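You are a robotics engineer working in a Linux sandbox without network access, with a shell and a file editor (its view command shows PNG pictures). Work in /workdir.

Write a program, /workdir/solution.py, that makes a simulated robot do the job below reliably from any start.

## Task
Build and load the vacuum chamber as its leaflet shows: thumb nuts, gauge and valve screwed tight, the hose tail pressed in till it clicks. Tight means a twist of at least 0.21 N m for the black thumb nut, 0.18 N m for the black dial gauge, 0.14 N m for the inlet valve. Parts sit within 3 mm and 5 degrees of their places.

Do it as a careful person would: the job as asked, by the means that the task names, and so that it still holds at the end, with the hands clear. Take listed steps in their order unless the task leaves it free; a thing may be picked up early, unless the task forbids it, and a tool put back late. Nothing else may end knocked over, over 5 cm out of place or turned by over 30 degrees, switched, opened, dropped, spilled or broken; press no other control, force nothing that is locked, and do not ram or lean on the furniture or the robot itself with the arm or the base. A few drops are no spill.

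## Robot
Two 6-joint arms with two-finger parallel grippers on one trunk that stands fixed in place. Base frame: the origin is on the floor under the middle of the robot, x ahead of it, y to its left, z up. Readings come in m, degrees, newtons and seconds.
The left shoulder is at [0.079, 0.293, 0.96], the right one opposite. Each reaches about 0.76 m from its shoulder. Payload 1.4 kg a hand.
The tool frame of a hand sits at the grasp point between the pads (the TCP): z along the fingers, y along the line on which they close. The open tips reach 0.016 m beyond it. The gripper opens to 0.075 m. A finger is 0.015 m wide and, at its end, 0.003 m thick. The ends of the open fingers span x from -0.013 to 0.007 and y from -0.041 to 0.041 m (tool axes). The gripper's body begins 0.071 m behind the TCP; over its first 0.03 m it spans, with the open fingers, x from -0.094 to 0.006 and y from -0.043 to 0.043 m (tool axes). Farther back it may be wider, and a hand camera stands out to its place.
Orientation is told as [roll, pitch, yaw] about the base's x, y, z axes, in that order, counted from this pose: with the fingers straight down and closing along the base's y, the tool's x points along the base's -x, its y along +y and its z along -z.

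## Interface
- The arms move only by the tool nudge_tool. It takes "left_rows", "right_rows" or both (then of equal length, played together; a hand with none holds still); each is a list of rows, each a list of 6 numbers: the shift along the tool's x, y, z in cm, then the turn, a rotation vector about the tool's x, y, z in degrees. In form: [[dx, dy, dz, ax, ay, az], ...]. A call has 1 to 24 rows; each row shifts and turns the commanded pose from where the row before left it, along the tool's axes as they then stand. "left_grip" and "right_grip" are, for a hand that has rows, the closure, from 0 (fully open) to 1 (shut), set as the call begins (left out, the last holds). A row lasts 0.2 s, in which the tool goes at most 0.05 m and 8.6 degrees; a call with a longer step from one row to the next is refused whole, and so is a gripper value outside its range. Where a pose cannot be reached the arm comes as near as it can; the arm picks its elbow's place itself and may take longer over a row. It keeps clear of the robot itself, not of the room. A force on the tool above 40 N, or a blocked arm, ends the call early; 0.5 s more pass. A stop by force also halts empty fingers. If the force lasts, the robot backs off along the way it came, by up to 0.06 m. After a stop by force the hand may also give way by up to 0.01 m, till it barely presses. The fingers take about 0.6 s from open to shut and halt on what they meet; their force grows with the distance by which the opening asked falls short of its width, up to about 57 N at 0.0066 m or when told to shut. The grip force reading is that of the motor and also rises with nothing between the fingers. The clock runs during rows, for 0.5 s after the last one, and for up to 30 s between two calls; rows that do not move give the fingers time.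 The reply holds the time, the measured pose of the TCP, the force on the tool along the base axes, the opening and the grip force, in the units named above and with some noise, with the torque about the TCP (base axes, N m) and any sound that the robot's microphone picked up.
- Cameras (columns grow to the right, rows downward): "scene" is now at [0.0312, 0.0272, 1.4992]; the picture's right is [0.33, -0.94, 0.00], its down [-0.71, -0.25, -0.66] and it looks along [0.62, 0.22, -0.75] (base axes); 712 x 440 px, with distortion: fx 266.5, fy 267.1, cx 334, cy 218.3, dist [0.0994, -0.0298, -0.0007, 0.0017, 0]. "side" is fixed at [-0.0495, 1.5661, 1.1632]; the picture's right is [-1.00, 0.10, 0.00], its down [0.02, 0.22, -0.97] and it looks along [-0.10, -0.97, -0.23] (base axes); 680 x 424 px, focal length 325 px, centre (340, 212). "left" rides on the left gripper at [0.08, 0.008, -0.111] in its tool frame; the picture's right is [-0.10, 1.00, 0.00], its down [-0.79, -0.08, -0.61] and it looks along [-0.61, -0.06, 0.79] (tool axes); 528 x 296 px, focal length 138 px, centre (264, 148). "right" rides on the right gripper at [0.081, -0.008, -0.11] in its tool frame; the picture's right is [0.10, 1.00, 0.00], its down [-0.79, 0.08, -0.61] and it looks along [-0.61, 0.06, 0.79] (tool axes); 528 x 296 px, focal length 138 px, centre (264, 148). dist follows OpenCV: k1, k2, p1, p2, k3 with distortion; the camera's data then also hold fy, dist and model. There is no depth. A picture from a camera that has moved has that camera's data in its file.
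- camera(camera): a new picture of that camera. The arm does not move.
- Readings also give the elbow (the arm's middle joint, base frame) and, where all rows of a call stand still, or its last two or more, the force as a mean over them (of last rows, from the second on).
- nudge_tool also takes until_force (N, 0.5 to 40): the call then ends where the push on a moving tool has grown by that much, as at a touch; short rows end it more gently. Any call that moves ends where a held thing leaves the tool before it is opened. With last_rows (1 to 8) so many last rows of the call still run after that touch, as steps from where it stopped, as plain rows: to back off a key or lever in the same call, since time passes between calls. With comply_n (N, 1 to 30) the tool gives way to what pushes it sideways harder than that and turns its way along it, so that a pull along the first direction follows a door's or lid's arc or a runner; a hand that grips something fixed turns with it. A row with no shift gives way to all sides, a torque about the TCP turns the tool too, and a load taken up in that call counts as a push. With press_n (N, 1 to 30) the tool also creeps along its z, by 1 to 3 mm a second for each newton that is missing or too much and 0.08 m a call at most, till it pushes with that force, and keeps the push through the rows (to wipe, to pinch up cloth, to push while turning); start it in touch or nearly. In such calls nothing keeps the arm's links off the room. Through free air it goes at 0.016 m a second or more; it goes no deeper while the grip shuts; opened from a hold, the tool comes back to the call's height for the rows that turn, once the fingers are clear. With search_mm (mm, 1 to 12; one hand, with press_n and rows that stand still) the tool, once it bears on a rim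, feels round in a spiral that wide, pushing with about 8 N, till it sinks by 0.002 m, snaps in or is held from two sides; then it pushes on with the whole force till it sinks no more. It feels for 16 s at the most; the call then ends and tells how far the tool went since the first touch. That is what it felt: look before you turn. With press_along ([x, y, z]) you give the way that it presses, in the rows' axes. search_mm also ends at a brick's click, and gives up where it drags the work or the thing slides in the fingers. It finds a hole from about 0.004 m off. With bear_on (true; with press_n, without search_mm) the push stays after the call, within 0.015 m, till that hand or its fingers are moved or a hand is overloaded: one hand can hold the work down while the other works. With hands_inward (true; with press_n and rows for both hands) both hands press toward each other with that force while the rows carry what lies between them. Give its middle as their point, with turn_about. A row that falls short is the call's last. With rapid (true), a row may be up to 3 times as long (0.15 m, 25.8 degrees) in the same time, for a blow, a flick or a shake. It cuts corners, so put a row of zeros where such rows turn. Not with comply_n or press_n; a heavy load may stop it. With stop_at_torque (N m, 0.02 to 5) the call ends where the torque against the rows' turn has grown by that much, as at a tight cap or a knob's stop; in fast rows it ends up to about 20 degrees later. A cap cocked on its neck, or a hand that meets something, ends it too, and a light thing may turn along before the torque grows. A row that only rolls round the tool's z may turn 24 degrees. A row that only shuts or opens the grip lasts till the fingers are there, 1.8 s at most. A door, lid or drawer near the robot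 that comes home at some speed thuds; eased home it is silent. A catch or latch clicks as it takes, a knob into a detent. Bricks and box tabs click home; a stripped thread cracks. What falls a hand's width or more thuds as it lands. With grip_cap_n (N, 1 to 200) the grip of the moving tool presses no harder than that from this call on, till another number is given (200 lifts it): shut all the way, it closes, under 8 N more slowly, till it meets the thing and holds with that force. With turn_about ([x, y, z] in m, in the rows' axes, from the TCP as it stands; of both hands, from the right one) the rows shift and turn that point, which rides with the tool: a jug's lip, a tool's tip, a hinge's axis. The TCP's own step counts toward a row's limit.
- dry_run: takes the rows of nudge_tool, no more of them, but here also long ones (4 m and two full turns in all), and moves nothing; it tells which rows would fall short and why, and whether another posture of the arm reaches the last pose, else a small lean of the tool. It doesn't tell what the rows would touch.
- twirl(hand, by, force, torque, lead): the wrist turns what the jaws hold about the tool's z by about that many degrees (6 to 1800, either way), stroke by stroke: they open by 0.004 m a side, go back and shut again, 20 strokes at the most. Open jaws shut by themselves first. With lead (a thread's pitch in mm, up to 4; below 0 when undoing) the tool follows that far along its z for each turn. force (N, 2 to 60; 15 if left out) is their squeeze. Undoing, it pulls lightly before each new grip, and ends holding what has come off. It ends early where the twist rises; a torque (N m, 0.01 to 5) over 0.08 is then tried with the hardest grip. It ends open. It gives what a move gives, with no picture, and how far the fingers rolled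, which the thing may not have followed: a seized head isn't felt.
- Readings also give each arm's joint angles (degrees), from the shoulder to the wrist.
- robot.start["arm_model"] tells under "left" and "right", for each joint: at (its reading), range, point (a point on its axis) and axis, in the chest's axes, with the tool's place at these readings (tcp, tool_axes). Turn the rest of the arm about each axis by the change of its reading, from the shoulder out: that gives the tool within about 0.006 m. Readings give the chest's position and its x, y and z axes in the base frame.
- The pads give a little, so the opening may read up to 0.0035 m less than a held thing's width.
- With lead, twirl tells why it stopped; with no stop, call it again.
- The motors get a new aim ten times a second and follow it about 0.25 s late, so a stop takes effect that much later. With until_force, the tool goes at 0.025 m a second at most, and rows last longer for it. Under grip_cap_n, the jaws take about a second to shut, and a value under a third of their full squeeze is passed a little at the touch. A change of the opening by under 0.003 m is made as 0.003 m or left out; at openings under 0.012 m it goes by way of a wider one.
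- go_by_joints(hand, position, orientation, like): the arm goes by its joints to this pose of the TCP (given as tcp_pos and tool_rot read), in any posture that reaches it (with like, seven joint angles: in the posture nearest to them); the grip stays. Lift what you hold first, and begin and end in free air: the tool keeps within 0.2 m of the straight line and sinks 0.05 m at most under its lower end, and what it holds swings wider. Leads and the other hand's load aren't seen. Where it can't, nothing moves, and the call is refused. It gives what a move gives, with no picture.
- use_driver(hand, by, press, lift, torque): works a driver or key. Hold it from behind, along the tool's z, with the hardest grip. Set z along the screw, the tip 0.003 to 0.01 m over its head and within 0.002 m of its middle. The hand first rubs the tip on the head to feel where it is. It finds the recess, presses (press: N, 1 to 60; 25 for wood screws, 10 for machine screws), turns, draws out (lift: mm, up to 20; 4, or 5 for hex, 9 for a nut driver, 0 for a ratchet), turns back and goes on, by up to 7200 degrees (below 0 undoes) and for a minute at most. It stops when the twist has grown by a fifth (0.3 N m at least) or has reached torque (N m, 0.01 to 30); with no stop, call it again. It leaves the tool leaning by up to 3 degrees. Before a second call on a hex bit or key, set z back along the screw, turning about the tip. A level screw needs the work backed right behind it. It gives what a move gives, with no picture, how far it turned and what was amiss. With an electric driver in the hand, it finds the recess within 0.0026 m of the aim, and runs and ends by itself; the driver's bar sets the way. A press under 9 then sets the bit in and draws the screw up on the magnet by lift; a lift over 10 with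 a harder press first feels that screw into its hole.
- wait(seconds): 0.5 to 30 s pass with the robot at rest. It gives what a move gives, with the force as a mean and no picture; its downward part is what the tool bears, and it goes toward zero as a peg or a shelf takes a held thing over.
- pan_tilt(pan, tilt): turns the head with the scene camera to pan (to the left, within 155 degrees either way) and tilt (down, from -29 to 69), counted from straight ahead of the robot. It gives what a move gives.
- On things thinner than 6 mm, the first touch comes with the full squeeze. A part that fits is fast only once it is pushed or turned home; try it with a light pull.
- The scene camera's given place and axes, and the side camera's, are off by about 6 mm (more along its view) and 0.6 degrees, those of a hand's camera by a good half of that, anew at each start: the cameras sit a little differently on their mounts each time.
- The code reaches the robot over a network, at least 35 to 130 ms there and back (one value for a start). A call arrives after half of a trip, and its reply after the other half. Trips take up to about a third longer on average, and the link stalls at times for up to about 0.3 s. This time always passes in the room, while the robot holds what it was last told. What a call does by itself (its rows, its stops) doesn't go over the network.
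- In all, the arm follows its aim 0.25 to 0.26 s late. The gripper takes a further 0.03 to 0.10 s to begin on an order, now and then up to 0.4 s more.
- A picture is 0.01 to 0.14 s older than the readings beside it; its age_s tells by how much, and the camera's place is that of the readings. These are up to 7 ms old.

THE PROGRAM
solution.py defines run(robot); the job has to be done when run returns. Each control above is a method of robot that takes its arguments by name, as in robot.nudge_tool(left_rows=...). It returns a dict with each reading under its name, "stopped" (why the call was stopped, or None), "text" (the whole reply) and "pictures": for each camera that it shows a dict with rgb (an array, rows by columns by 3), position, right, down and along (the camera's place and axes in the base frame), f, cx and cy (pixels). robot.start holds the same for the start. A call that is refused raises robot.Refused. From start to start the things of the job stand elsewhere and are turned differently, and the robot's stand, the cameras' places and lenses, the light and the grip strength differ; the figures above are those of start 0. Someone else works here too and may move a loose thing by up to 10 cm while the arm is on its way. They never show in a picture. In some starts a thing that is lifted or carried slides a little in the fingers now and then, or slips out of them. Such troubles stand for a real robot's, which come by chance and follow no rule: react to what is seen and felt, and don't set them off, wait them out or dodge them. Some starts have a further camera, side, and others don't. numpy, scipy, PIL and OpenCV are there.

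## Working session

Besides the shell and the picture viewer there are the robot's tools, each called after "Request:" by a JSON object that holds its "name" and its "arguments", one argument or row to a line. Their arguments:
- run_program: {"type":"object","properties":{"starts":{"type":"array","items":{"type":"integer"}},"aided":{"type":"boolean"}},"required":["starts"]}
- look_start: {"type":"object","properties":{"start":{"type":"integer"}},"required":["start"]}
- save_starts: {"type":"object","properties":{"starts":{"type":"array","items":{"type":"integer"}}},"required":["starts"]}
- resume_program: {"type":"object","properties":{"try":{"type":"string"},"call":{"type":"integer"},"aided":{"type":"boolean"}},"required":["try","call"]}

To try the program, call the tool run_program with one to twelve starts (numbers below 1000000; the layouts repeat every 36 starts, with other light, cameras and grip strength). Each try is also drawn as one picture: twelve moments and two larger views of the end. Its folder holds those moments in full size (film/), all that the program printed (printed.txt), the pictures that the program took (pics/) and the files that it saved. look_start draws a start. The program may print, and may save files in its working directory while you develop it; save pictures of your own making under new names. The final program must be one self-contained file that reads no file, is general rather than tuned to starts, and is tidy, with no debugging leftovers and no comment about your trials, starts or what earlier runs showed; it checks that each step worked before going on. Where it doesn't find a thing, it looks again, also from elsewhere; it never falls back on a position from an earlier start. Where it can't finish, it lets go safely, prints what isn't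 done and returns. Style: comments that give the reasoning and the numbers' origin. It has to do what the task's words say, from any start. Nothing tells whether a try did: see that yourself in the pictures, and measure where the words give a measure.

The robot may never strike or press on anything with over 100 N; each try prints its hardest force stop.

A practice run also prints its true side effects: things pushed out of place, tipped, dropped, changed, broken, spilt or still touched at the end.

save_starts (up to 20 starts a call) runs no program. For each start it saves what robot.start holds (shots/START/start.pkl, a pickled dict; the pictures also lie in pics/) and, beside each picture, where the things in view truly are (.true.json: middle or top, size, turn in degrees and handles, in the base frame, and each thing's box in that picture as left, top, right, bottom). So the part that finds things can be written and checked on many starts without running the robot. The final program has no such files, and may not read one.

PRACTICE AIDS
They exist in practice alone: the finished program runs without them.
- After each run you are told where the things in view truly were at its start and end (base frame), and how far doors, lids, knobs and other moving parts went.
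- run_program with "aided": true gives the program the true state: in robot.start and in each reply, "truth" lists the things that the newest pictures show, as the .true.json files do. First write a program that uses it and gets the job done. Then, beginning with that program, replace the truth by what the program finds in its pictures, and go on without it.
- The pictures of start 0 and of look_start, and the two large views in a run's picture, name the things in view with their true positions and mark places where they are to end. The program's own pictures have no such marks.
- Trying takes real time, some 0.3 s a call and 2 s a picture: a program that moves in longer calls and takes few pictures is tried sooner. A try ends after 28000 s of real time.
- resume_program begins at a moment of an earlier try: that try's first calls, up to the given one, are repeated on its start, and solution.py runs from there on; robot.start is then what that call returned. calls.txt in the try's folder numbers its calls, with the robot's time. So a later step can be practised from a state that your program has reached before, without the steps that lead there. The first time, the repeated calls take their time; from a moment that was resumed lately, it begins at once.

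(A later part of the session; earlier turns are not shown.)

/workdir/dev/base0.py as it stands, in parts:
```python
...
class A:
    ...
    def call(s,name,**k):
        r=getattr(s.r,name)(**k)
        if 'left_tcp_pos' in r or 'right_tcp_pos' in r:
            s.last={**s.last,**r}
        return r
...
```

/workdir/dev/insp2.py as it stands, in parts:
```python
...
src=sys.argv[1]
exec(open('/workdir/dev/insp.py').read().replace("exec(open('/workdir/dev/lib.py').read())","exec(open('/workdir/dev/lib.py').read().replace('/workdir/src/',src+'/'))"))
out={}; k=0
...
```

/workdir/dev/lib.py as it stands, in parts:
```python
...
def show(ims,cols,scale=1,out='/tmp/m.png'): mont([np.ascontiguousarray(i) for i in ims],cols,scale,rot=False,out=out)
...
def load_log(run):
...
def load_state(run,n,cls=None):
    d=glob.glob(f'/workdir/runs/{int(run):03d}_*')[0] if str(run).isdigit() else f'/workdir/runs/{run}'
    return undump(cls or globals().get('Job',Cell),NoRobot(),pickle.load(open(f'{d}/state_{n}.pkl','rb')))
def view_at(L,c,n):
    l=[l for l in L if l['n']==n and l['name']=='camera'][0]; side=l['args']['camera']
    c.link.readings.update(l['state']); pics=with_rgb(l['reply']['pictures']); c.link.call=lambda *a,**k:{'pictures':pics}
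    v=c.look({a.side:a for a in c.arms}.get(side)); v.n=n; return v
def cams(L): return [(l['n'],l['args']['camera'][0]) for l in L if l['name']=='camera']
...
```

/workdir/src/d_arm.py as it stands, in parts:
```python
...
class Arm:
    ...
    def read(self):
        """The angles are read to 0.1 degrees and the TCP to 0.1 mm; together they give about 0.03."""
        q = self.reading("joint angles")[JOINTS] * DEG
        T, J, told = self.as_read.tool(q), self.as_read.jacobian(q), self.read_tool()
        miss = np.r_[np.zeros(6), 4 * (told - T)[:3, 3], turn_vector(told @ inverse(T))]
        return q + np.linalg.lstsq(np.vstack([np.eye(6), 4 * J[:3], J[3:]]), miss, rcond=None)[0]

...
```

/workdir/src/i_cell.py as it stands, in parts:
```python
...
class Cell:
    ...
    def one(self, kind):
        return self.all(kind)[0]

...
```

Request:
{"name": "run_program", "arguments": {
  "starts": [24,25,26,27,28,29,30,31,32,33,34]
}}

```text
start 24: the program ran to its end; ended at 2148 s after 979 calls; force stops 0; side effects: none; picture: runs/046_start24/film.png
truly, at the start (base frame, m): chamber base middle [0.457, 0.074, 0.82], turned -83.0 degrees; flat black gasket middle [0.342, 0.429, 0.754], turned -89.0 degrees; red rim gasket middle [0.606, 0.45, 0.745], turned 9.0 degrees; clear chamber tube middle [0.588, 0.296, 0.795], turned -98.0 degrees; white blank cradle middle [0.613, 0.025, 0.75], turned 103.0 degrees; steel sinker weight middle [0.389, 0.283, 0.752], turned 85.0 degrees; chamber lid middle [0.538, -0.195, 0.76], turned -83.0 degrees; maple pen blank middle [0.384, -0.28, 0.785], turned -89.0 degrees; maple pen blank middle [0.385, -0.325, 0.785], turned -89.0 degrees; maple pen blank middle [0.385, -0.37, 0.785], turned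 -89.0 degrees; wide steel washer middle [0.315, -0.132, 0.767], turned -89.0 degrees; wide steel washer middle [0.316, -0.188, 0.767], turned -89.0 degrees; wide steel washer middle [0.317, -0.244, 0.767], turned -89.0 degrees; blue sealing ring middle [0.318, -0.3, 0.767], turned -89.0 degrees; blue sealing ring middle [0.319, -0.356, 0.767], turned -89.0 degrees; black thumb nut middle [0.319, 0.188, 0.747], turned 14.0 degrees
truly, at the end (base frame, m): chamber base middle [0.397, 0.044, 0.82], turned -80.0 degrees; flat black gasket middle [0.396, 0.045, 0.755], turned -106.0 degrees; red rim gasket middle [0.396, 0.045, 0.866], turned -51.0 degrees; clear chamber tube middle [0.395, 0.044, 0.812], turned -114.0 degrees; white blank cradle middle [0.396, 0.043, 0.763], turned 100.0 degrees; steel sinker weight middle [0.397, 0.043, 0.842], turned -80.0 degrees; chamber lid middle [0.409, 0.046, 0.879], turned -80.0 degrees; maple pen blank middle [0.391, 0.066, 0.797], turned 10.0 degrees; maple pen blank middle [0.396, 0.043, 0.797], turned 11.0 degrees; maple pen blank middle [0.401, 0.019, 0.797], turned 10.0 degrees; black thumb nut middle [0.34, 0.092, 0.886], turned -21.0 degrees; black thumb nut middle [0.469, 0.057, 0.886], turned 9.0 degrees; black thumb nut middle [0.36, -0.02, 0.886], turned -135.0 degrees; black dial gauge middle [0.391, 0.075, 0.917], turned -133.0 degrees; inlet valve middle [0.398, 0.011, 0.905], turned -73.0 degrees; push-in hose tail middle [0.402, 0.012, 0.943], turned -56.0 degrees
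The chamber is built and loaded.

start 25: the program ran to its end; ended at 1165 s after 328 calls; force stops 0; side effects: none; picture: runs/046_start25/film.png
truly, at the start (base frame, m): chamber base middle [0.547, 0.014, 0.82], turned 178.0 degrees; flat black gasket middle [0.363, 0.369, 0.754], turned -65.0 degrees; red rim gasket middle [0.549, 0.398, 0.745], turned 169.0 degrees; clear chamber tube middle [0.611, 0.254, 0.795], turned -89.0 degrees; white blank cradle middle [0.517, 0.217, 0.75], turned -99.0 degrees; steel sinker weight middle [0.357, 0.202, 0.752], turned 62.0 degrees; chamber lid middle [0.553, -0.205, 0.76], turned -83.0 degrees; maple pen blank middle [0.416, -0.299, 0.785], turned -87.0 degrees; maple pen blank middle [0.418, -0.344, 0.785], turned -87.0 degrees; maple pen blank middle [0.42, -0.389, 0.785], turned -87.0 degrees; wide steel washer middle [0.343, -0.152, 0.767], turned -87.0 degrees; wide steel washer middle [0.345, -0.208, 0.767], turned -87.0 degrees; wide steel washer middle [0.348, -0.264, 0.767], turned -87.0 degrees; blue sealing ring middle [0.351, -0.32, 0.767], turned -87.0 degrees; blue sealing ring middle [0.354, -0.376, 0.767], turned -87.0 degrees; black thumb nut middle [0.376, 0.096, 0.747], turned -9.0 degrees
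truly, at the end (base frame, m): chamber base middle [0.396, -0.015, 0.82], turned 175.0 degrees; flat black gasket middle [0.396, -0.015, 0.755], turned -153.0 degrees; red rim gasket middle [0.549, 0.398, 0.745], turned 169.0 degrees; clear chamber tube middle [0.612, 0.254, 0.795], turned -89.0 degrees; white blank cradle middle [0.47, 0.281, 0.777], turned 172.0 degrees; steel sinker weight middle [0.357, 0.202, 0.752], turned 62.0 degrees; chamber lid middle [0.553, -0.205, 0.76], turned -83.0 degrees; maple pen blank middle [0.416, -0.299, 0.785], turned -87.0 degrees; maple pen blank middle [0.418, -0.344, 0.785], turned -87.0 degrees; maple pen blank middle [0.42, -0.389, 0.785], turned -87.0 degrees; wide steel washer middle [0.343, -0.152, 0.767], turned -87.0 degrees; wide steel washer middle [0.345, -0.208, 0.767], turned -87.0 degrees; wide steel washer middle [0.348, -0.264, 0.767], turned -87.0 degrees; blue sealing ring middle [0.351, -0.32, 0.767], turned -87.0 degrees; blue sealing ring middle [0.354, -0.376, 0.767], turned -87.0 degrees; black thumb nut middle [0.289, 0.124, 0.747], turned 1.0 degrees
Trouble with the cradle: the cradle is not where it was.
Trouble with the cradle: the left arm was stopped: stopped in row 10 (left hand): the held thing left the tool; the commanded pose is now the measured one.
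Trouble with the cradle: the left arm was stopped: stopped in row 8 (left hand): the held thing left the tool; the commanded pose is now the measured one.
Trouble with the cradle: no clear way for the left arm.
Trouble with the cradle: no clear way for the left arm.
Trouble with the cradle: no clear way for the left arm.
Trouble with the cradle: no clear way for the left arm.
Trouble with the cradle: no clear way for the left arm.
Trouble with the cradle: no clear way for the left arm.
Stopped: no clear way for the left arm. Not done: cradle, blank, blank, blank, sinker, tube, red gasket, lid, washer, washer, washer, nut, nut, nut, ring, ring, valve, gauge, tail.

start 26: the program ran to its end; ended at 2276 s after 1123 calls; force stops 0; side effects: none; picture: runs/046_start26/film.png
truly, at the start (base frame, m): chamber base middle [0.503, 0.136, 0.82], turned 19.0 degrees; flat black gasket middle [0.356, 0.51, 0.754], turned -111.0 degrees; red rim gasket middle [0.537, 0.556, 0.745], turned 26.0 degrees; clear chamber tube middle [0.491, 0.348, 0.795], turned 75.0 degrees; white blank cradle middle [0.32, 0.246, 0.75], turned -95.0 degrees; steel sinker weight middle [0.282, 0.362, 0.752], turned -86.0 degrees; chamber lid middle [0.474, -0.107, 0.76], turned -101.0 degrees; maple pen blank middle [0.337, -0.165, 0.785], turned -89.0 degrees; maple pen blank middle [0.338, -0.21, 0.785], turned -89.0 degrees; maple pen blank middle [0.338, -0.255, 0.785], turned -89.0 degrees; wide steel washer middle [0.27, -0.015, 0.767], turned -89.0 degrees; wide steel washer middle [0.27, -0.071, 0.767], turned -89.0 degrees; wide steel washer middle [0.271, -0.127, 0.767], turned -89.0 degrees; blue sealing ring middle [0.271, -0.183, 0.767], turned -89.0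 degrees; blue sealing ring middle [0.272, -0.239, 0.767], turned -89.0 degrees; black thumb nut middle [0.318, 0.121, 0.747], turned -35.0 degrees
truly, at the end (base frame, m): chamber base middle [0.416, 0.111, 0.82], turned 21.0 degrees; flat black gasket middle [0.417, 0.111, 0.755], turned 171.0 degrees; red rim gasket middle [0.417, 0.111, 0.866], turned -41.0 degrees; clear chamber tube middle [0.417, 0.11, 0.812], turned 46.0 degrees; white blank cradle middle [0.416, 0.111, 0.763], turned -158.0 degrees; steel sinker weight middle [0.415, 0.112, 0.842], turned 22.0 degrees; chamber lid middle [0.411, 0.122, 0.879], turned 21.0 degrees; maple pen blank middle [0.437, 0.12, 0.797], turned 21.0 degrees; maple pen blank middle [0.415, 0.11, 0.797], turned -158.0 degrees; maple pen blank middle [0.393, 0.102, 0.797], turned -68.0 degrees; blue sealing ring middle [0.386, 0.098, 0.886], turned -52.0 degrees; black thumb nut middle [0.39, 0.18, 0.886], turned -135.0 degrees; black thumb nut middle [0.381, 0.046, 0.886], turned -50.0 degrees; black thumb nut middle [0.486, 0.087, 0.886], turned 8.0 degrees; black dial gauge middle [0.386, 0.098, 0.917], turned -32.0 degrees; inlet valve middle [0.442, 0.118, 0.905], turned -48.0 degrees
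Trouble with the red gasket: the red gasket does not go into its seat.
The chamber is built and loaded.

start 27: the program ran to its end; ended at 2126 s after 1007 calls; force stops 0; side effects: none; picture: runs/046_start27/film.png
truly, at the start (base frame, m): chamber base middle [0.502, 0.101, 0.82], turned -90.0 degrees; flat black gasket middle [0.445, 0.437, 0.754], turned -92.0 degrees; red rim gasket middle [0.729, 0.499, 0.745], turned 71.0 degrees; clear chamber tube middle [0.629, 0.326, 0.795], turned 34.0 degrees; white blank cradle middle [0.664, 0.171, 0.75], turned -103.0 degrees; steel sinker weight middle [0.468, 0.269, 0.752], turned 19.0 degrees; chamber lid middle [0.616, -0.166, 0.76], turned -93.0 degrees; maple pen blank middle [0.452, -0.204, 0.785], turned -93.0 degrees; maple pen blank middle [0.45, -0.249, 0.785], turned -93.0 degrees; maple pen blank middle [0.448, -0.294, 0.785], turned -93.0 degrees; wide steel washer middle [0.392, -0.051, 0.767], turned -93.0 degrees; wide steel washer middle [0.39, -0.107, 0.767], turned -93.0 degrees; wide steel washer middle [0.387, -0.163, 0.767], turned -93.0 degrees; blue sealing ring middle [0.385, -0.219, 0.767], turned -93.0 degrees; blue sealing ring middle [0.382, -0.275, 0.767], turned -93.0 degrees; black thumb nut middle [0.412, 0.328, 0.747], turned -4.0 degrees
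truly, at the end (base frame, m): chamber base middle [0.435, 0.091, 0.82], turned -87.0 degrees; flat black gasket middle [0.435, 0.092, 0.755], turned -143.0 degrees; red rim gasket middle [0.434, 0.091, 0.866], turned 13.0 degrees; clear chamber tube middle [0.434, 0.09, 0.812], turned -6.0 degrees; white blank cradle middle [0.434, 0.09, 0.763], turned 93.0 degrees; steel sinker weight middle [0.433, 0.09, 0.842], turned -87.0 degrees; chamber lid middle [0.447, 0.091, 0.879], turned -87.0 degrees; maple pen blank middle [0.433, 0.114, 0.797], turned 2.0 degrees; maple pen blank middle [0.434, 0.09, 0.797], turned 4.0 degrees; maple pen blank middle [0.435, 0.066, 0.797], turned 4.0 degrees; black thumb nut middle [0.384, 0.145, 0.886], turned -49.0 degrees; black thumb nut middle [0.39, 0.032, 0.886], turned -128.0 degrees; black thumb nut middle [0.509, 0.094, 0.886], turned 118.0 degrees; black dial gauge middle [0.433, 0.122, 0.917], turned -137.0 degrees; inlet valve middle [0.431, 0.058, 0.905], turned -83.0 degrees; push-in hose tail middle [0.436, 0.058, 0.943], turned -72.0 degrees
Trouble with the nut: the nut is not where it was.
The chamber is built and loaded.

start 28: the program ran to its end; ended at 1992 s after 922 calls; force stops 0; side effects: none; picture: runs/046_start28/film.png
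truly, at the start (base frame, m): chamber base middle [0.43, 0.034, 0.82], turned -178.0 degrees; flat black gasket middle [0.379, 0.394, 0.754], turned -81.0 degrees; red rim gasket middle [0.621, 0.368, 0.745], turned 14.0 degrees; clear chamber tube middle [0.538, 0.225, 0.795], turned -90.0 degrees; white blank cradle middle [0.355, 0.266, 0.75], turned 83.0 degrees; steel sinker weight middle [0.418, 0.197, 0.752], turned -95.0 degrees; chamber lid middle [0.56, -0.255, 0.76], turned -75.0 degrees; maple pen blank middle [0.399, -0.275, 0.785], turned -96.0 degrees; maple pen blank middle [0.394, -0.319, 0.785], turned -96.0 degrees; maple pen blank middle [0.389, -0.364, 0.785], turned -96.0 degrees; wide steel washer middle [0.35, -0.118, 0.767], turned -96.0 degrees; wide steel washer middle [0.344, -0.174, 0.767], turned -96.0 degrees; wide steel washer middle [0.338, -0.23, 0.767], turned -96.0 degrees; blue sealing ring middle [0.331, -0.285, 0.767], turned -96.0 degrees; blue sealing ring middle [0.325, -0.341, 0.767], turned -96.0 degrees; black thumb nut middle [0.62, 0.073, 0.747], turned -81.0 degrees
truly, at the end (base frame, m): chamber base middle [0.431, 0.034, 0.82], turned -178.0 degrees; flat black gasket middle [0.43, 0.034, 0.755], turned -164.0 degrees; red rim gasket middle [0.43, 0.035, 0.866], turned -38.0 degrees; clear chamber tube middle [0.43, 0.034, 0.812], turned -120.0 degrees; white blank cradle middle [0.43, 0.033, 0.763], turned 2.0 degrees; steel sinker weight middle [0.431, 0.034, 0.842], turned 2.0 degrees; chamber lid middle [0.431, 0.021, 0.879], turned -178.0 degrees; maple pen blank middle [0.454, 0.034, 0.797], turned -88.0 degrees; maple pen blank middle [0.43, 0.033, 0.797], turned -87.0 degrees; maple pen blank middle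 [0.406, 0.032, 0.797], turned -88.0 degrees; black thumb nut middle [0.486, 0.083, 0.886], turned -96.0 degrees; black thumb nut middle [0.372, 0.079, 0.886], turned -8.0 degrees; black thumb nut middle [0.433, -0.04, 0.886], turned -158.0 degrees; black dial gauge middle [0.462, 0.034, 0.917], turned -140.0 degrees; inlet valve middle [0.394, 0.03, 0.905], turned -71.0 degrees; push-in hose tail middle [0.398, 0.032, 0.943], turned -65.0 degrees
The chamber is built and loaded.

start 29: the program ran to its end; ended at 2082 s after 973 calls; force stops 0; side effects: none; picture: runs/046_start29/film.png
truly, at the start (base frame, m): chamber base middle [0.446, 0.031, 0.82], turned -90.0 degrees; flat black gasket middle [0.339, 0.367, 0.754], turned -92.0 degrees; red rim gasket middle [0.496, 0.377, 0.745], turned 1.0 degrees; clear chamber tube middle [0.565, 0.234, 0.795], turned -101.0 degrees; white blank cradle middle [0.438, 0.187, 0.75], turned 48.0 degrees; steel sinker weight middle [0.269, 0.158, 0.752], turned -120.0 degrees; chamber lid middle [0.499, -0.259, 0.76], turned -89.0 degrees; maple pen blank middle [0.351, -0.318, 0.785], turned -83.0 degrees; maple pen blank middle [0.356, -0.363, 0.785], turned -83.0 degrees; maple pen blank middle [0.361, -0.407, 0.785], turned -83.0 degrees; wide steel washer middle [0.267, -0.177, 0.767], turned -83.0 degrees; wide steel washer middle [0.274, -0.232, 0.767], turned -83.0 degrees; wide steel washer middle [0.281, -0.288, 0.767], turned -83.0 degrees; blue sealing ring middle [0.287, -0.344, 0.767], turned -83.0 degrees; blue sealing ring middle [0.294, -0.399, 0.767], turned -83.0 degrees; black thumb nut middle [0.317, -0.045, 0.747], turned -18.0 degrees
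truly, at the end (base frame, m): chamber base middle [0.363, 0.059, 0.82], turned -93.0 degrees; flat black gasket middle [0.363, 0.058, 0.755], turned -108.0 degrees; red rim gasket middle [0.363, 0.058, 0.866], turned -34.0 degrees; clear chamber tube middle [0.363, 0.058, 0.812], turned -135.0 degrees; white blank cradle middle [0.362, 0.058, 0.763], turned -93.0 degrees; steel sinker weight middle [0.363, 0.057, 0.842], turned -93.0 degrees; chamber lid middle [0.376, 0.057, 0.879], turned -93.0 degrees; maple pen blank middle [0.364, 0.082, 0.797], turned -3.0 degrees; maple pen blank middle [0.362, 0.058, 0.797], turned -3.0 degrees; maple pen blank middle [0.361, 0.034, 0.797], turned -3.0 degrees; black thumb nut middle [0.313, 0.005, 0.886], turned -20.0 degrees; black thumb nut middle [0.437, 0.054, 0.886], turned 170.0 degrees; black thumb nut middle [0.319, 0.118, 0.886], turned 156.0 degrees; black dial gauge middle [0.365, 0.09, 0.917], turned -35.0 degrees; inlet valve middle [0.358, 0.022, 0.905], turned -43.0 degrees; push-in hose tail middle [0.361, 0.026, 0.943], turned -44.0 degrees
The chamber is built and loaded.

start 30: the program ran to its end; ended at 2072 s after 974 calls; force stops 0; side effects: none; picture: runs/046_start30/film.png
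truly, at the start (base frame, m): chamber base middle [0.469, 0.116, 0.82], turned -95.0 degrees; flat black gasket middle [0.366, 0.468, 0.754], turned -108.0 degrees; red rim gasket middle [0.62, 0.474, 0.745], turned 71.0 degrees; clear chamber tube middle [0.594, 0.307, 0.795], turned 114.0 degrees; white blank cradle middle [0.458, 0.313, 0.75], turned 64.0 degrees; steel sinker weight middle [0.369, 0.305, 0.752], turned 128.0 degrees; chamber lid middle [0.575, -0.16, 0.76], turned -94.0 degrees; maple pen blank middle [0.413, -0.223, 0.785], turned -85.0 degrees; maple pen blank middle [0.417, -0.268, 0.785], turned -85.0 degrees; maple pen blank middle [0.421, -0.313, 0.785], turned -85.0 degrees; wide steel washer middle [0.333, -0.08, 0.767], turned -85.0 degrees; wide steel washer middle [0.339, -0.136, 0.767], turned -85.0 degrees; wide steel washer middle [0.344, -0.191, 0.767], turned -85.0 degrees; blue sealing ring middle [0.349, -0.247, 0.767], turned -85.0 degrees; blue sealing ring middle [0.354, -0.303, 0.767], turned -85.0 degrees; black thumb nut middle [0.322, 0.072, 0.747], turned 128.0 degrees
truly, at the end (base frame, m): chamber base middle [0.376, 0.067, 0.82], turned -93.0 degrees; flat black gasket middle [0.376, 0.067, 0.755], turned -179.0 degrees; red rim gasket middle [0.376, 0.068, 0.866], turned 8.0 degrees; clear chamber tube middle [0.375, 0.068, 0.812], turned 69.0 degrees; white blank cradle middle [0.375, 0.066, 0.763], turned -93.0 degrees; steel sinker weight middle [0.374, 0.067, 0.842], turned 86.0 degrees; chamber lid middle [0.387, 0.066, 0.879], turned -93.0 degrees; maple pen blank middle [0.376, 0.09, 0.797], turned -3.0 degrees; maple pen blank middle [0.375, 0.066, 0.797], turned -3.0 degrees; maple pen blank middle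 [0.374, 0.042, 0.797], turned -3.0 degrees; wide steel washer middle [0.325, 0.013, 0.878], turned -64.0 degrees; black thumb nut middle [0.325, 0.012, 0.886], turned 94.0 degrees; black thumb nut middle [0.331, 0.126, 0.886], turned 9.0 degrees; black thumb nut middle [0.45, 0.063, 0.886], turned -81.0 degrees; black dial gauge middle [0.377, 0.098, 0.917], turned -134.0 degrees; inlet valve middle [0.369, 0.032, 0.905], turned -64.0 degrees
Trouble with the tube: the tube does not go into its seat.
Trouble with the tube: the tube does not go into its seat.
The chamber is built and loaded.

start 31: the program ran to its end; ended at 3325 s after 1285 calls; force stops 0; side effects: none; picture: runs/046_start31/film.png
truly, at the start (base frame, m): chamber base middle [0.51, 0.202, 0.82], turned -90.0 degrees; flat black gasket middle [0.403, 0.535, 0.754], turned -91.0 degrees; red rim gasket middle [0.587, 0.552, 0.745], turned -165.0 degrees; clear chamber tube middle [0.619, 0.397, 0.795], turned -99.0 degrees; white blank cradle middle [0.355, 0.355, 0.75], turned 73.0 degrees; steel sinker weight middle [0.505, 0.38, 0.752], turned -125.0 degrees; chamber lid middle [0.62, 0.004, 0.76], turned -92.0 degrees; maple pen blank middle [0.424, -0.164, 0.785], turned -92.0 degrees; maple pen blank middle [0.423, -0.209, 0.785], turned -92.0 degrees; maple pen blank middle [0.421, -0.254, 0.785], turned -92.0 degrees; wide steel washer middle [0.364, -0.012, 0.767], turned -92.0 degrees; wide steel washer middle [0.362, -0.068, 0.767], turned -92.0 degrees; wide steel washer middle [0.36, -0.124, 0.767], turned -92.0 degrees; blue sealing ring middle [0.358, -0.18, 0.767], turned -92.0 degrees; blue sealing ring middle [0.356, -0.236, 0.767], turned -92.0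 degrees; black thumb nut middle [0.419, 0.4, 0.747], turned -68.0 degrees
truly, at the end (base frame, m): chamber base middle [0.423, 0.125, 0.82], turned -88.0 degrees; flat black gasket middle [0.423, 0.126, 0.755], turned -169.0 degrees; red rim gasket middle [0.423, 0.126, 0.866], turned 131.0 degrees; clear chamber tube middle [0.423, 0.124, 0.812], turned -138.0 degrees; white blank cradle middle [0.422, 0.125, 0.763], turned -88.0 degrees; steel sinker weight middle [0.423, 0.125, 0.842], turned -90.0 degrees; chamber lid middle [0.436, 0.126, 0.879], turned -88.0 degrees; maple pen blank middle [0.422, 0.149, 0.797], turned 2.0 degrees; maple pen blank middle [0.422, 0.124, 0.797], turned 3.0 degrees; maple pen blank middle [0.423, 0.1, 0.797], turned 2.0 degrees; blue sealing ring middle [0.421, 0.158, 0.886], turned -53.0 degrees; black thumb nut middle [0.497, 0.128, 0.886], turned -161.0 degrees; black thumb nut middle [0.377, 0.067, 0.886], turned -145.0 degrees; black thumb nut middle [0.374, 0.181, 0.886], turned -70.0 degrees; black dial gauge middle [0.567, 0.498, 0.751], turned 148.0 degrees; inlet valve middle [0.42, 0.093, 0.905], turned -80.0 degrees
Trouble with the black gasket: the left arm was stopped: stopped in row 7 (left hand): the held thing left the tool; the commanded pose is now the measured one.
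Trouble with the lid: the fingers do not get round the lid.
Trouble with the gauge: the fingers have slipped off the gauge.
Trouble with the gauge: the fingers have slipped off the gauge.
Trouble with the gauge: the fingers have slipped off the gauge.
Trouble with the gauge: the fingers have slipped off the gauge.
Trouble with the gauge: the fingers have slipped off the gauge.
Trouble with the gauge: the fingers have slipped off the gauge.
Trouble with the gauge: the fingers have slipped off the gauge.
Trouble with the gauge: the fingers have slipped off the gauge.
Trouble with the gauge: the fingers have slipped off the gauge.
Stopped: the fingers have slipped off the gauge. Not done: gauge, tail.

start 32: the program ran to its end; ended at 2925 s after 1385 calls; force stops 0; side effects: none; picture: runs/046_start32/film.png
truly, at the start (base frame, m): chamber base middle [0.648, 0.058, 0.82], turned 175.0 degrees; flat black gasket middle [0.456, 0.437, 0.754], turned -96.0 degrees; red rim gasket middle [0.744, 0.423, 0.745], turned 154.0 degrees; clear chamber tube middle [0.705, 0.235, 0.795], turned 178.0 degrees; white blank cradle middle [0.597, 0.262, 0.75], turned -50.0 degrees; steel sinker weight middle [0.469, 0.025, 0.752], turned 154.0 degrees; chamber lid middle [0.631, -0.218, 0.76], turned -74.0 degrees; maple pen blank middle [0.48, -0.227, 0.785], turned -90.0 degrees; maple pen blank middle [0.48, -0.272, 0.785], turned -90.0 degrees; maple pen blank middle [0.48, -0.317, 0.785], turned -90.0 degrees; wide steel washer middle [0.414, -0.077, 0.767], turned -90.0 degrees; wide steel washer middle [0.414, -0.133, 0.767], turned -90.0 degrees; wide steel washer middle [0.414, -0.189, 0.767], turned -90.0 degrees; blue sealing ring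 middle [0.414, -0.245, 0.767], turned -90.0 degrees; blue sealing ring middle [0.414, -0.301, 0.767], turned -90.0 degrees; black thumb nut middle [0.482, 0.23, 0.747], turned 131.0 degrees
truly, at the end (base frame, m): chamber base middle [0.471, 0.076, 0.82], turned 171.0 degrees; flat black gasket middle [0.47, 0.076, 0.755], turned -153.0 degrees; red rim gasket middle [0.472, 0.076, 0.866], turned 134.0 degrees; clear chamber tube middle [0.471, 0.076, 0.812], turned 172.0 degrees; white blank cradle middle [0.47, 0.076, 0.763], turned -9.0 degrees; steel sinker weight middle [0.47, 0.076, 0.842], turned 170.0 degrees; chamber lid middle [0.468, 0.063, 0.879], turned 171.0 degrees; maple pen blank middle [0.494, 0.071, 0.797], turned -99.0 degrees; maple pen blank middle [0.469, 0.076, 0.797], turned -10.0 degrees; maple pen blank middle [0.446, 0.08, 0.797], turned -9.0 degrees; black thumb nut middle [0.459, 0.003, 0.886], turned 40.0 degrees; black thumb nut middle [0.534, 0.114, 0.886], turned 169.0 degrees; black thumb nut middle [0.422, 0.132, 0.886], turned 11.0 degrees; black dial gauge middle [0.502, 0.07, 0.917], turned -145.0 degrees; inlet valve middle [0.434, 0.079, 0.905], turned -71.0 degrees; push-in hose tail middle [0.439, 0.08, 0.943], turned -52.0 degrees
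Trouble with the blank: the blank does not go into its seat.
Trouble with the blank: the blank does not go into its seat.
Trouble with the tube: the tube has not stayed in its place.
The chamber is built and loaded.

start 33: the program ran to its end; ended at 2114 s after 950 calls; force stops 0; side effects: none; picture: runs/046_start33/film.png
truly, at the start (base frame, m): chamber base middle [0.468, 0.002, 0.82], turned -170.0 degrees; flat black gasket middle [0.353, 0.371, 0.754], turned -65.0 degrees; red rim gasket middle [0.609, 0.364, 0.745], turned -92.0 degrees; clear chamber tube middle [0.51, 0.198, 0.795], turned -80.0 degrees; white blank cradle middle [0.401, 0.195, 0.75], turned -86.0 degrees; steel sinker weight middle [0.31, 0.217, 0.752], turned -74.0 degrees; chamber lid middle [0.485, -0.249, 0.76], turned -117.0 degrees; maple pen blank middle [0.326, -0.32, 0.785], turned -93.0 degrees; maple pen blank middle [0.324, -0.365, 0.785], turned -93.0 degrees; maple pen blank middle [0.322, -0.41, 0.785], turned -93.0 degrees; wide steel washer middle [0.267, -0.168, 0.767], turned -93.0 degrees; wide steel washer middle [0.265, -0.223, 0.767], turned -93.0 degrees; wide steel washer middle [0.262, -0.279, 0.767], turned -93.0 degrees; blue sealing ring middle [0.26, -0.335, 0.767], turned -93.0 degrees; blue sealing ring middle [0.257, -0.391, 0.767], turned -93.0 degrees; black thumb nut middle [0.322, 0.143, 0.747], turned -178.0 degrees
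truly, at the end (base frame, m): chamber base middle [0.432, 0.022, 0.82], turned -173.0 degrees; flat black gasket middle [0.432, 0.021, 0.755], turned -150.0 degrees; red rim gasket middle [0.432, 0.022, 0.866], turned -124.0 degrees; clear chamber tube middle [0.432, 0.023, 0.812], turned -102.0 degrees; white blank cradle middle [0.433, 0.023, 0.763], turned 7.0 degrees; steel sinker weight middle [0.432, 0.022, 0.842], turned 7.0 degrees; chamber lid middle [0.434, 0.01, 0.879], turned -172.0 degrees; maple pen blank middle [0.457, 0.026, 0.797], turned 8.0 degrees; maple pen blank middle [0.433, 0.023, 0.797], turned 7.0 degrees; maple pen blank middle [0.409, 0.02, 0.797], turned -83.0 degrees; black thumb nut middle [0.482, 0.076, 0.886], turned -152.0 degrees; black thumb nut middle [0.37, 0.062, 0.886], turned -135.0 degrees; black thumb nut middle [0.442, -0.052, 0.886], turned 143.0 degrees; black dial gauge middle [0.464, 0.026, 0.917], turned -50.0 degrees; inlet valve middle [0.396, 0.016, 0.905], turned -69.0 degrees; push-in hose tail middle [0.401, 0.017, 0.943], turned -70.0 degrees
Trouble with the blank: the blank does not go into its seat.
Trouble with the gauge: the left arm was stopped: stopped in row 1 (left hand): the held thing left the tool; the commanded pose is now the measured one.
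The chamber is built and loaded.

start 34: the program ran to its end; ended at 2269 s after 1076 calls; force stops 0; side effects: none; picture: runs/046_start34/film.png
truly, at the start (base frame, m): chamber base middle [0.401, 0.104, 0.82], turned -81.0 degrees; flat black gasket middle [0.356, 0.412, 0.754], turned -79.0 degrees; red rim gasket middle [0.548, 0.479, 0.745], turned 121.0 degrees; clear chamber tube middle [0.528, 0.315, 0.795], turned -177.0 degrees; white blank cradle middle [0.571, 0.075, 0.75], turned -167.0 degrees; steel sinker weight middle [0.281, 0.29, 0.752], turned 146.0 degrees; chamber lid middle [0.534, -0.101, 0.76], turned -97.0 degrees; maple pen blank middle [0.37, -0.241, 0.785], turned -93.0 degrees; maple pen blank middle [0.368, -0.286, 0.785], turned -93.0 degrees; maple pen blank middle [0.366, -0.331, 0.785], turned -93.0 degrees; wide steel washer middle [0.311, -0.088, 0.767], turned -93.0 degrees; wide steel washer middle [0.308, -0.144, 0.767], turned -93.0 degrees; wide steel washer middle [0.306, -0.2, 0.767], turned -93.0 degrees; blue sealing ring middle [0.303, -0.256, 0.767], turned -93.0 degrees; blue sealing ring middle [0.301, -0.312, 0.767], turned -93.0 degrees; black thumb nut middle [0.396, 0.284, 0.747], turned -32.0 degrees
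truly, at the end (base frame, m): chamber base middle [0.352, 0.06, 0.82], turned -80.0 degrees; flat black gasket middle [0.353, 0.06, 0.755], turned -100.0 degrees; red rim gasket middle [0.352, 0.06, 0.866], turned 62.0 degrees; clear chamber tube middle [0.352, 0.06, 0.812], turned 144.0 degrees; white blank cradle middle [0.351, 0.059, 0.763], turned 101.0 degrees; steel sinker weight middle [0.351, 0.06, 0.842], turned 101.0 degrees; chamber lid middle [0.364, 0.061, 0.879], turned -80.0 degrees; maple pen blank middle [0.347, 0.082, 0.797], turned 11.0 degrees; maple pen blank middle [0.351, 0.059, 0.797], turned 11.0 degrees; maple pen blank middle [0.356, 0.035, 0.797], turned 10.0 degrees; blue sealing ring middle [0.345, 0.09, 0.886], turned -41.0 degrees; black thumb nut middle [0.425, 0.073, 0.886], turned -114.0 degrees; black thumb nut middle [0.315, -0.004, 0.886], turned 120.0 degrees; black thumb nut middle [0.295, 0.107, 0.886], turned -56.0 degrees; black dial gauge middle [0.346, 0.091, 0.917], turned -132.0 degrees; inlet valve middle [0.353, 0.026, 0.905], turned -62.0 degrees
The chamber is built and loaded.
```

```bash
cd /workdir; cat dev/n.sh; grep -n "PLAN cradle\|ASIDE cradle" runs/046_start25/notes.txt; bash dev/n.sh 046_start25 150 330 "jogged|sank|anchor|watch" | cut -c1-220 | head -120
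```

```text
awk -v a=$2 -v b=$3 '$1>=a && $1<=b' runs/$1/notes.txt | grep -vE "${4:-kept|sank|CHECKP}" | sed -E 's/ +/ /g; s/\[ /[/g; s/ \]/]/g' | cut -c1-140
108: 153 ASIDE cradle left 1.18 4.01 0.00 [517.4 216.2 740. ] yaw 81.4 tilt 0.0 [464.4 270.  740. ] yaw -60.0 tilt 0.0
119: 172 PLAN cradle left 7.80 30.00 30.00
138: 202 ASIDE cradle left 2.77 21.55 18.00 [488.6 228.4 757.5] yaw 18.8 tilt 90.6 [470.6 290.  755. ] yaw -0.0 tilt 90.0
150: 222 ASIDE cradle left 5.55 20.86 47.00 [470.1 290.3 756.9] yaw 0.6 tilt 89.5 [480.6 280.  777.5] yaw 180.0 tilt 90.0
168: 250 ASIDE cradle left 3.79 19.10 42.00 [405.9 375.6 769.2] yaw 24.4 tilt 168.7 [470.6 290.  777.5] yaw 90.0 tilt 90.0
181: 274 ASIDE cradle left 2.23 4.62 -12.00 [471.1 289.4 778.5] yaw -91.4 tilt 90.3 [465.9 280.  757.6] yaw 0.0 tilt 28.0
190: 280 ASIDE cradle left 2.21 4.43 -12.00 [471.9 289.3 778.3] yaw -93.0 tilt 90.2 [465.9 280.  757.6] yaw 0.0 tilt 28.0
199: 288 ASIDE cradle left 2.25 4.59 -12.00 [469.7 290.4 779.1] yaw -92.0 tilt 90.8 [465.9 280.  757.6] yaw 0.0 tilt 28.0
208: 294 ASIDE cradle left 2.26 4.59 -12.00 [469.3 289.7 779.6] yaw -91.7 tilt 90.6 [465.9 280.  757.6] yaw 0.0 tilt 28.0
226: 317 ASIDE cradle left 2.22 4.52 -12.00 [470.9 290.  778.6] yaw -89.3 tilt 90.2 [465.9 280.  757.6] yaw 0.0 tilt 28.0
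235: 323 ASIDE cradle left 2.23 4.52 -12.00 [470.3 289.6 779.1] yaw -88.3 tilt 90.2 [465.9 280.  757.6] yaw 0.0 tilt 28.0
 153 SITS black gasket [0.12 -0.26 -0.02] [-0.2 -0.2 0.] 0.67 0.41
 153 CHECKPOINT done black gasket wall 614 clock 343.90
 153 ASIDE cradle left 1.18 4.01 0.00 [517.4 216.2 740.] yaw 81.4 tilt 0.0 [464.4 270. 740.] yaw -60.0 tilt 0.0
 155 sight cradle [-15.27 14.06 -1.07] -1.35 0.51 0.72
 155 FAILED the cradle is not where it was
 155 CHECKPOINT failed cradle wall 623 clock 351.60
 164 inspected cradle [517.41 216.19 740.] 0.59 [507.3 255.6 740.8] yaw 80.3 tilt 0.6
 167 sightings 0.15 [513. 276. 740.]
 172 inspected cradle [513. 276. 740.] 0.94 [511. 279.7 742.3] yaw 80.4 tilt 0.4
 172 PLAN cradle left 7.80 30.00 30.00
 175 sight cradle [0.59 -0.58 0.23] -0.28 0.95 0.91
 177 sight cradle [0.18 0.38 0.07] 0.07 0.84 0.91
 179 at grasp [-0.26 0.12 -1.13] [0.29 -0.05 0.]
 180 opening 29.50 17.8
 182 held [0.77 0.13 -0.48] [0.05 0.4 -0.13] 0.88 0.83 0.68 29.50
 182 CHECKPOINT took cradle wall 765 clock 474.70
 183 ~ stopped in row 10 (left hand): the held thing left the tool; the commanded pose is now the measured one
 183 FAILED the left arm was stopped: stopped in row 10 (left hand): the held thing left the tool; the commanded pose is now the measured on
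 183 CHECKPOINT failed cradle wall 768 clock 478.40
 194 inspected cradle [501.89 189.53 740.] 0.59 [488.5 227.1 757.7] yaw 18.1 tilt 89.1
 197 sightings 0.10 [486. 216. 740.]
 202 inspected cradle [486. 216. 740.] 0.76 [488.6 228.4 757.5] yaw 18.8 tilt 90.6
 202 ASIDE cradle left 2.77 21.55 18.00 [488.6 228.4 757.5] yaw 18.8 tilt 90.6 [470.6 290. 755.] yaw -0.0 tilt 90.0
 204 sight cradle [2.23 0.14 -1.31] 0.07 1.00 0.99
 206 sight cradle [0.45 -0.67 -2.23] -0.04 0.96 0.99
 208 at grasp [-0.26 -0.43 -0.28] [0.08 0.23 0.03]
 209 opening 19.50 18.0
 211 held [-0.82 0.16 0.74] [0.26 1.21 -0.37] 0.88 0.80 0.40 19.50
 222 inspected cradle [471.37 280.33 740.] 0.78 [470.1 290.3 756.9] yaw 0.6 tilt 89.5
 222 ASIDE cradle left 5.55 20.86 47.00 [470.1 290.3 756.9] yaw 0.6 tilt 89.5 [480.6 280. 777.5] yaw 180.0 tilt 90.0
 224 sight cradle [1.25 0.62 -1.94] 0.13 0.97 0.99
 226 sight cradle [0.87 -0.64 -2.34] -0.67 0.89 0.99
 228 at grasp [-0.86 0.54 -1.02] [0.07 -0.01 0.77]
 229 opening 19.50 19.1
 231 held [-0.12 0.1 -0.4] [0.3 -0.01 -0.38] 0.81 0.80 0.36 19.50
 232 ~ stopped in row 8 (left hand): the held thing left the tool; the commanded pose is now the measured one
 232 FAILED the left arm was stopped: stopped in row 8 (left hand): the held thing left the tool; the commanded pose is now the measured one
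 232 CHECKPOINT failed cradle wall 1061 clock 662.70
 243 inspected cradle [450.67 278.33 740.] 0.00 [424. 242.7 760.1] yaw 53.5 tilt 180.0
 246 sightings 0.09 [408. 378. 748.]
 250 inspected cradle [408. 378. 748.] 0.89 [405.9 375.6 769.2] yaw 24.4 tilt 168.7
 250 ASIDE cradle left 3.79 19.10 42.00 [405.9 375.6 769.2] yaw 24.4 tilt 168.7 [470.6 290. 777.5] yaw 90.0 tilt 90.0
 252 sight cradle [1.26 -0.5 -0.46] 0.97 1.00 0.98
 254 sight cradle [-0.03 1.75 -1.05] 1.34 1.00 0.83
 257 at grasp [-0.82 -0.4 -0.77] [0.5 -0.11 -1.11]
 258 opening 29.70 17.8
 260 held [0.27 -0.04 0.31] [-0.31 1.44 -0.02] 1.00 0.20 0.56 29.70
 274 inspected cradle [470.12 279.96 740.] 0.94 [471.1 289.4 778.5] yaw -91.4 tilt 90.3
 274 ASIDE cradle left 2.23 4.62 -12.00 [471.1 289.4 778.5] yaw -91.4 tilt 90.3 [465.9 280. 757.6] yaw 0.0 tilt 28.0
 274 no way left 0.02
 274 no way left 0.02
 274 no way left 0.01
 274 FAILED no clear way for the left arm
 274 CHECKPOINT failed cradle wall 1350 clock 809.80
 280 inspected cradle [470.86 279.44 740.] 0.82 [471.9 289.3 778.3] yaw -93.0 tilt 90.2
 280 ASIDE cradle left 2.21 4.43 -12.00 [471.9 289.3 778.3] yaw -93.0 tilt 90.2 [465.9 280. 757.6] yaw 0.0 tilt 28.0
 280 no way left 0.02
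 280 no way left 0.02
 280 no way left 0.01
 280 FAILED no clear way for the left arm
 280 CHECKPOINT failed cradle wall 1469 clock 849.90
 288 inspected cradle [471.36 279.3 740.] 0.87 [469.7 290.4 779.1] yaw -92.0 tilt 90.8
 288 ASIDE cradle left 2.25 4.59 -12.00 [469.7 290.4 779.1] yaw -92.0 tilt 90.8 [465.9 280. 757.6] yaw 0.0 tilt 28.0
 288 no way left 0.02
 288 no way left 0.02
 288 no way left 0.01
 288 FAILED no clear way for the left arm
 288 CHECKPOINT failed cradle wall 1583 clock 898.30
 294 inspected cradle [469.42 280.42 740.] 0.83 [469.3 289.7 779.6] yaw -91.7 tilt 90.6
 294 ASIDE cradle left 2.26 4.59 -12.00 [469.3 289.7 779.6] yaw -91.7 tilt 90.6 [465.9 280. 757.6] yaw 0.0 tilt 28.0
 294 no way left 0.02
 294 no way left 0.02
 294 no way left 0.01
 294 FAILED no clear way for the left arm
 294 CHECKPOINT failed cradle wall 1688 clock 938.90
 300 inspected cradle [469.11 279.66 740.] 0.58 [468.9 289.9 778.6] yaw -90.9 tilt 90.1
 304 sightings 0.13 [426. 183. 740.]
 309 inspected cradle [426. 183. 740.] 0.58 [468.9 289.9 778.6] yaw -90.9 tilt 90.1
 312 sightings 0.09 [471. 300. 740.]
 317 inspected cradle [471. 300. 740.] 0.78 [470.9 290. 778.6] yaw -89.3 tilt 90.2
 317 ASIDE cradle left 2.22 4.52 -12.00 [470.9 290. 778.6] yaw -89.3 tilt 90.2 [465.9 280. 757.6] yaw 0.0 tilt 28.0
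 317 no way left 0.02
 317 no way left 0.02
 317 no way left 0.01
 317 FAILED no clear way for the left arm
 317 CHECKPOINT failed cradle wall 1918 clock 1087.50
 323 inspected cradle [471.04 280.01 740.] 0.70 [470.3 289.6 779.1] yaw -88.3 tilt 90.2
 323 ASIDE cradle left 2.23 4.52 -12.00 [470.3 289.6 779.1] yaw -88.3 tilt 90.2 [465.9 280. 757.6] yaw 0.0 tilt 28.0
 323 no way left 0.02
 323 no way left 0.02
 323 no way left 0.01
 323 FAILED no clear way for the left arm
 323 CHECKPOINT failed cradle wall 2014 clock 1126.90
 327 wall 2033.74 cpu 920.48
```

```bash
cd /workdir && n=$(grep "PLAN gauge" runs/046_start31/notes.txt | head -1 | awk '{print $1}'); bash dev/n.sh 046_start31 $n 1130 "jogged|sank|anchor|watch| off " | cut -c1-220 | head -100
```

```text
 988 PLAN gauge right 2.25 42.00 22.00
 991 sight gauge [-0.03 0.02 -0.01] -0.03 0.87 0.89
 993 sight gauge [-0. -0.07 -0.01] -0.02 0.87 0.95
 997 at grasp [-1.25 0.43 -0.82] [-0.2 -0.09 0.3]
 998 opening 22.40 34.8
1001 held [1.21 0.09 -0.32] [0.01 0.02 -0.23] 0.80 0.79 0.69 22.40
1001 CHECKPOINT took gauge wall 3671 clock 2088.00
1006 target [0. 0. 0.] 0.00 0.00
1006 held [0.13 0.16 -2.08] [-0.25 -0.23 -0.29] 0.83 0.50 0.71 22.40
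1007 CHECKPOINT over gauge wall 3697 clock 2108.80
1009 target [0. 0.06 -0.03] 0.00 0.00
1009 held [0.24 -0.04 -1.33] [0.03 -2.59 -0.28] 0.64 0.45 0.83 22.40
1009 miss [1.13 1.01] 0.02 askew 2.24 above 7.99
1012 under 1.03 at [0.04 -0.27 -0.] [-2.55 -1.25]
1015 target [0. 0. 0.] 0.00 0.18
1015 held [-0.23 0.01 0.11] [0.06 0.11 0.06] 0.67 0.60 0.79 22.40
1015 miss [1.91 2.34] 0.02 askew 2.10 above 4.56
1019 target [0. 0. 0.] 0.00 0.00
1019 held [0.24 0.07 -0.] [-0.16 0.25 0.07] 0.62 0.65 0.83 22.40
1019 miss [1.08 1.21] 0.01 askew 2.49 above 2.45
1026 under 3.97 at [0.35 0.48 0.] [-2.88 -0.19]
1027 down [-2.7 -0. 1.19] [0.11 0.44 0.32]
1029 ~ heard: thud
1039 inspected gauge [422.12 156.72 877.4] 0.44 [399. 147.7 888.1] yaw -177.6 tilt 0.5
1042 sightings 0.12 [423. 102. 877.4]
1048 inspected gauge [423. 102. 877.4] 0.45 [411.3 112.2 889.1] yaw -23.6 tilt 0.4
1050 sightings 0.12 [381. 168. 877.4]
1056 inspected gauge [381. 168. 877.4] 0.46 [378.2 173.3 889.9] yaw -14.1 tilt 89.6
1059 sightings 0.15 [483. 126. 877.4]
1065 inspected gauge [483. 126. 877.4] 0.46 [378.2 173.3 889.9] yaw -14.1 tilt 89.6
1068 sightings 0.11 [369. 75. 877.4]
1074 inspected gauge [369. 75. 877.4] 0.56 [403.2 93.7 888.] yaw 0.6 tilt 1.6
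1074 CHECKPOINT done gauge wall 4015 clock 2348.90
1074 CRANK gauge left 210.00 12.00
1076 screw [0.24 -0.03 1.06] [0.08 0.01 2.79] 0.17 0.77
1078 CHECKPOINT failed gauge wall 4036 clock 2388.20
1082 CRANK gauge left 215.00 12.00
1085 screw [0.24 0.05 1.71] [0.05 0.04 2.18] 0.18 0.78
1087 CHECKPOINT failed gauge wall 4052 clock 2414.60
1095 inspected gauge [422.1 156.71 877.4] 0.47 [427.1 118.1 889.3] yaw 74.5 tilt 1.1
1098 sightings 0.09 [420. 99. 877.4]
1104 inspected gauge [420. 99. 877.4] 0.48 [408.4 93. 887.3] yaw 165.0 tilt 89.9
1107 sightings 0.12 [381. 168. 877.4]
1112 inspected gauge [381. 168. 877.4] 0.60 [422.5 156.2 886.7] yaw -83.4 tilt 83.9
1112 CRANK gauge left 220.00 12.00
1114 screw [0.27 -0.06 1.14] [0.12 0.03 1.84] 0.13 0.77
1117 CHECKPOINT failed gauge wall 4204 clock 2562.90
1121 CRANK gauge left 220.00 12.00
1124 screw [0.36 0.14 2.95] [0.06 0.13 2.91] 0.23 1.00
1126 CHECKPOINT failed gauge wall 4220 clock 2589.50
```

```bash
cd /workdir && bash dev/n.sh 046_start31 1001 1035 "XXX" | cut -c1-200; cat > /tmp/t7.py <<'EOF'
exec(open('/workdir/dev/lib.py').read())
run='046_start31'; L=load_log(run); c=load_state(run,1007); p=c.one('lid').T@np.array([-.032,0,.016,1]); ims=[]
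for n,s in cams(L):
    if 1004<=n<=1042:
        v=view_at(L,c,n); im=cv2.resize(v.rgb,(528,296)); cv2.putText(im,f'{n}{s}',(5,20),0,.6,(255,0,255)); ims.append(im)
show(ims,3)
for l in L:
    if 1024<=l['n']<=1031 and l['name']!='camera': print(l['n'],l['reply']['right_tcp_pos'],l['reply']['right_tool_rot'],l['reply']['right_opening'],l['reply']['right_contact_force'],l['reply']['right_joint angles'],l['args'].get('right_rows')[-1])
EOF
rm -f /tmp/m.png; python /tmp/t7.py
```

```text
1001 held [1.21 0.09 -0.32] [0.01 0.02 -0.23] 0.80 0.79 0.69 22.40
1001 CHECKPOINT took gauge wall 3671 clock 2088.00
1004 watch 4.65 False [-52.76 136.8 58.44]
1006 anchor right [0.46 -0.06 0.09] [0.22 0.08 -0.4] 0.92 0.27
1006 target [0. 0. 0.] 0.00 0.00
1006 held [0.13 0.16 -2.08] [-0.25 -0.23 -0.29] 0.83 0.50 0.71 22.40
1007 CHECKPOINT over gauge wall 3697 clock 2108.80
1009 anchor right [0.33 0.57 0.04] [0.21 0.06 -0.29] 0.96 0.28
1009 anchor left [0.78 -2.94 -0.06] [-0.37 0.21 -0.35] 0.76 0.13
1009 target [0. 0.06 -0.03] 0.00 0.00
1009 held [0.24 -0.04 -1.33] [0.03 -2.59 -0.28] 0.64 0.45 0.83 22.40
1009 miss [1.13 1.01] 0.02 askew 2.24 above 7.99
1010 jogged [1.13 1.01 0.] [0.42 0.52 0.]
1011 jogged [0.42 0.52 0.] [-0.04 0.27 0.]
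1012 under 1.03 at [0.04 -0.27 -0.] [-2.55 -1.25]
1013 sank 5.53 0.18 0.62
1015 anchor right [-1.31 2.12 0.19] [0.37 0.06 -0.05] 0.94 0.29
1015 anchor left [0.95 -3.1 -0.13] [-0.37 0.2 -0.38] 0.81 0.13
1015 target [0. 0. 0.] 0.00 0.18
1015 held [-0.23 0.01 0.11] [0.06 0.11 0.06] 0.67 0.60 0.79 22.40
1015 miss [1.91 2.34] 0.02 askew 2.10 above 4.56
1016 jogged [1.91 2.34 0.] [-0.25 -0.53 -0.]
1017 sank -1.52 -2.75 0.62
1019 anchor right [-0.48 1.67 -0.01] [0.35 0.02 -0.18] 0.96 0.29
1019 anchor left [0.89 -3.1 -0.09] [-0.39 0.22 -0.36] 0.78 0.13
1019 target [0. 0. 0.] 0.00 0.00
1019 held [0.24 0.07 -0.] [-0.16 0.25 0.07] 0.62 0.65 0.83 22.40
1019 miss [1.08 1.21] 0.01 askew 2.49 above 2.45
1020 sank 2.55 -1.73 0.62
1021 jogged [1.31 2.41 0.] [-0.1 -1.43 -0.]
1022 jogged [-0.1 -1.43 -0.] [0.95 0.34 -0.]
1023 jogged [0.95 0.34 -0.] [-0.27 0.09 -0.]
1026 under 3.97 at [0.35 0.48 0.] [-2.88 -0.19]
1027 down [-2.7 -0. 1.19] [0.11 0.44 0.32]
1029 ~ heard: thud
1032 anchor right [-2.07 0.94 -0.36] [0.23 0.27 -0.14] 0.94 0.26
1032 anchor left [0.92 -3.1 -0.12] [-0.41 0.16 -0.37] 0.78 0.12
1034 watch 3.94 False [-8.39 112.99 169.24]
1024 [0.4219, 0.1471, 0.9539] [3.1, -39.5, 48.4] 0.0224 [0.5, -1.1, -1.2] [50.4, 44.3, 0.0, 55.5, 40.7, 88.1, 1.5] [-1.3, 0.08, -1.54, -0.05, -2.06, -0.07]
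1025 [0.4203, 0.1465, 0.9504] [3.1, -39.1, 48.5] 0.0224 [-0.7, -0.8, 0.6] [50.4, 44.4, 0.0, 55.8, 40.7, 88.1, 1.5] [-1.29, 0.09, -1.54, -0.06, -2.06, -0.06]
1026 [0.4201, 0.1466, 0.9502] [3.1, -39.0, 48.5] 0.0224 [-1.2, -1.5, -0.3] [50.5, 44.4, 0.0, 55.8, 40.7, 88.1, 1.5] [-1.29, 0.09, -1.54, -0.05, -2.06, -0.07]
1027 [0.4215, 0.1487, 0.95] [2.6, -36.6, 49.0] 0.0224 [-2.1, -3.0, 0.4] [50.6, 48.6, 0.0, 47.2, 47.4, 88.4, 1.3] [0.08, 0.0, 0.04, -0.0, 0.17, 0.0]
1028 [0.4215, 0.1487, 0.9508] [2.8, -36.7, 48.8] 0.0224 [1.2, 0.3, 0.3] [50.5, 48.5, 0.0, 47.4, 47.3, 88.2, 1.4] [-1.09, -0.21, -1.42, -0.85, -2.24, 1.41]
1029 [0.4219, 0.1484, 0.9508] [2.9, -36.7, 48.7] 0.0297 [0.3, 0.8, 0.4] [50.4, 48.5, 0.0, 47.4, 47.3, 88.1, 1.4] [0.0, 0.0, 0.0, 0.0, 0.0, 0.0]
1030 [0.4211, 0.1468, 0.9778] [2.9, -36.3, 48.7] 0.0297 [2.4, 2.2, 1.7] [50.4, 51.1, 0.0, 36.3, 56.2, 88.1, 1.4] [-1.03, 0.07, -1.19, -0.06, -2.24, -0.07]
```

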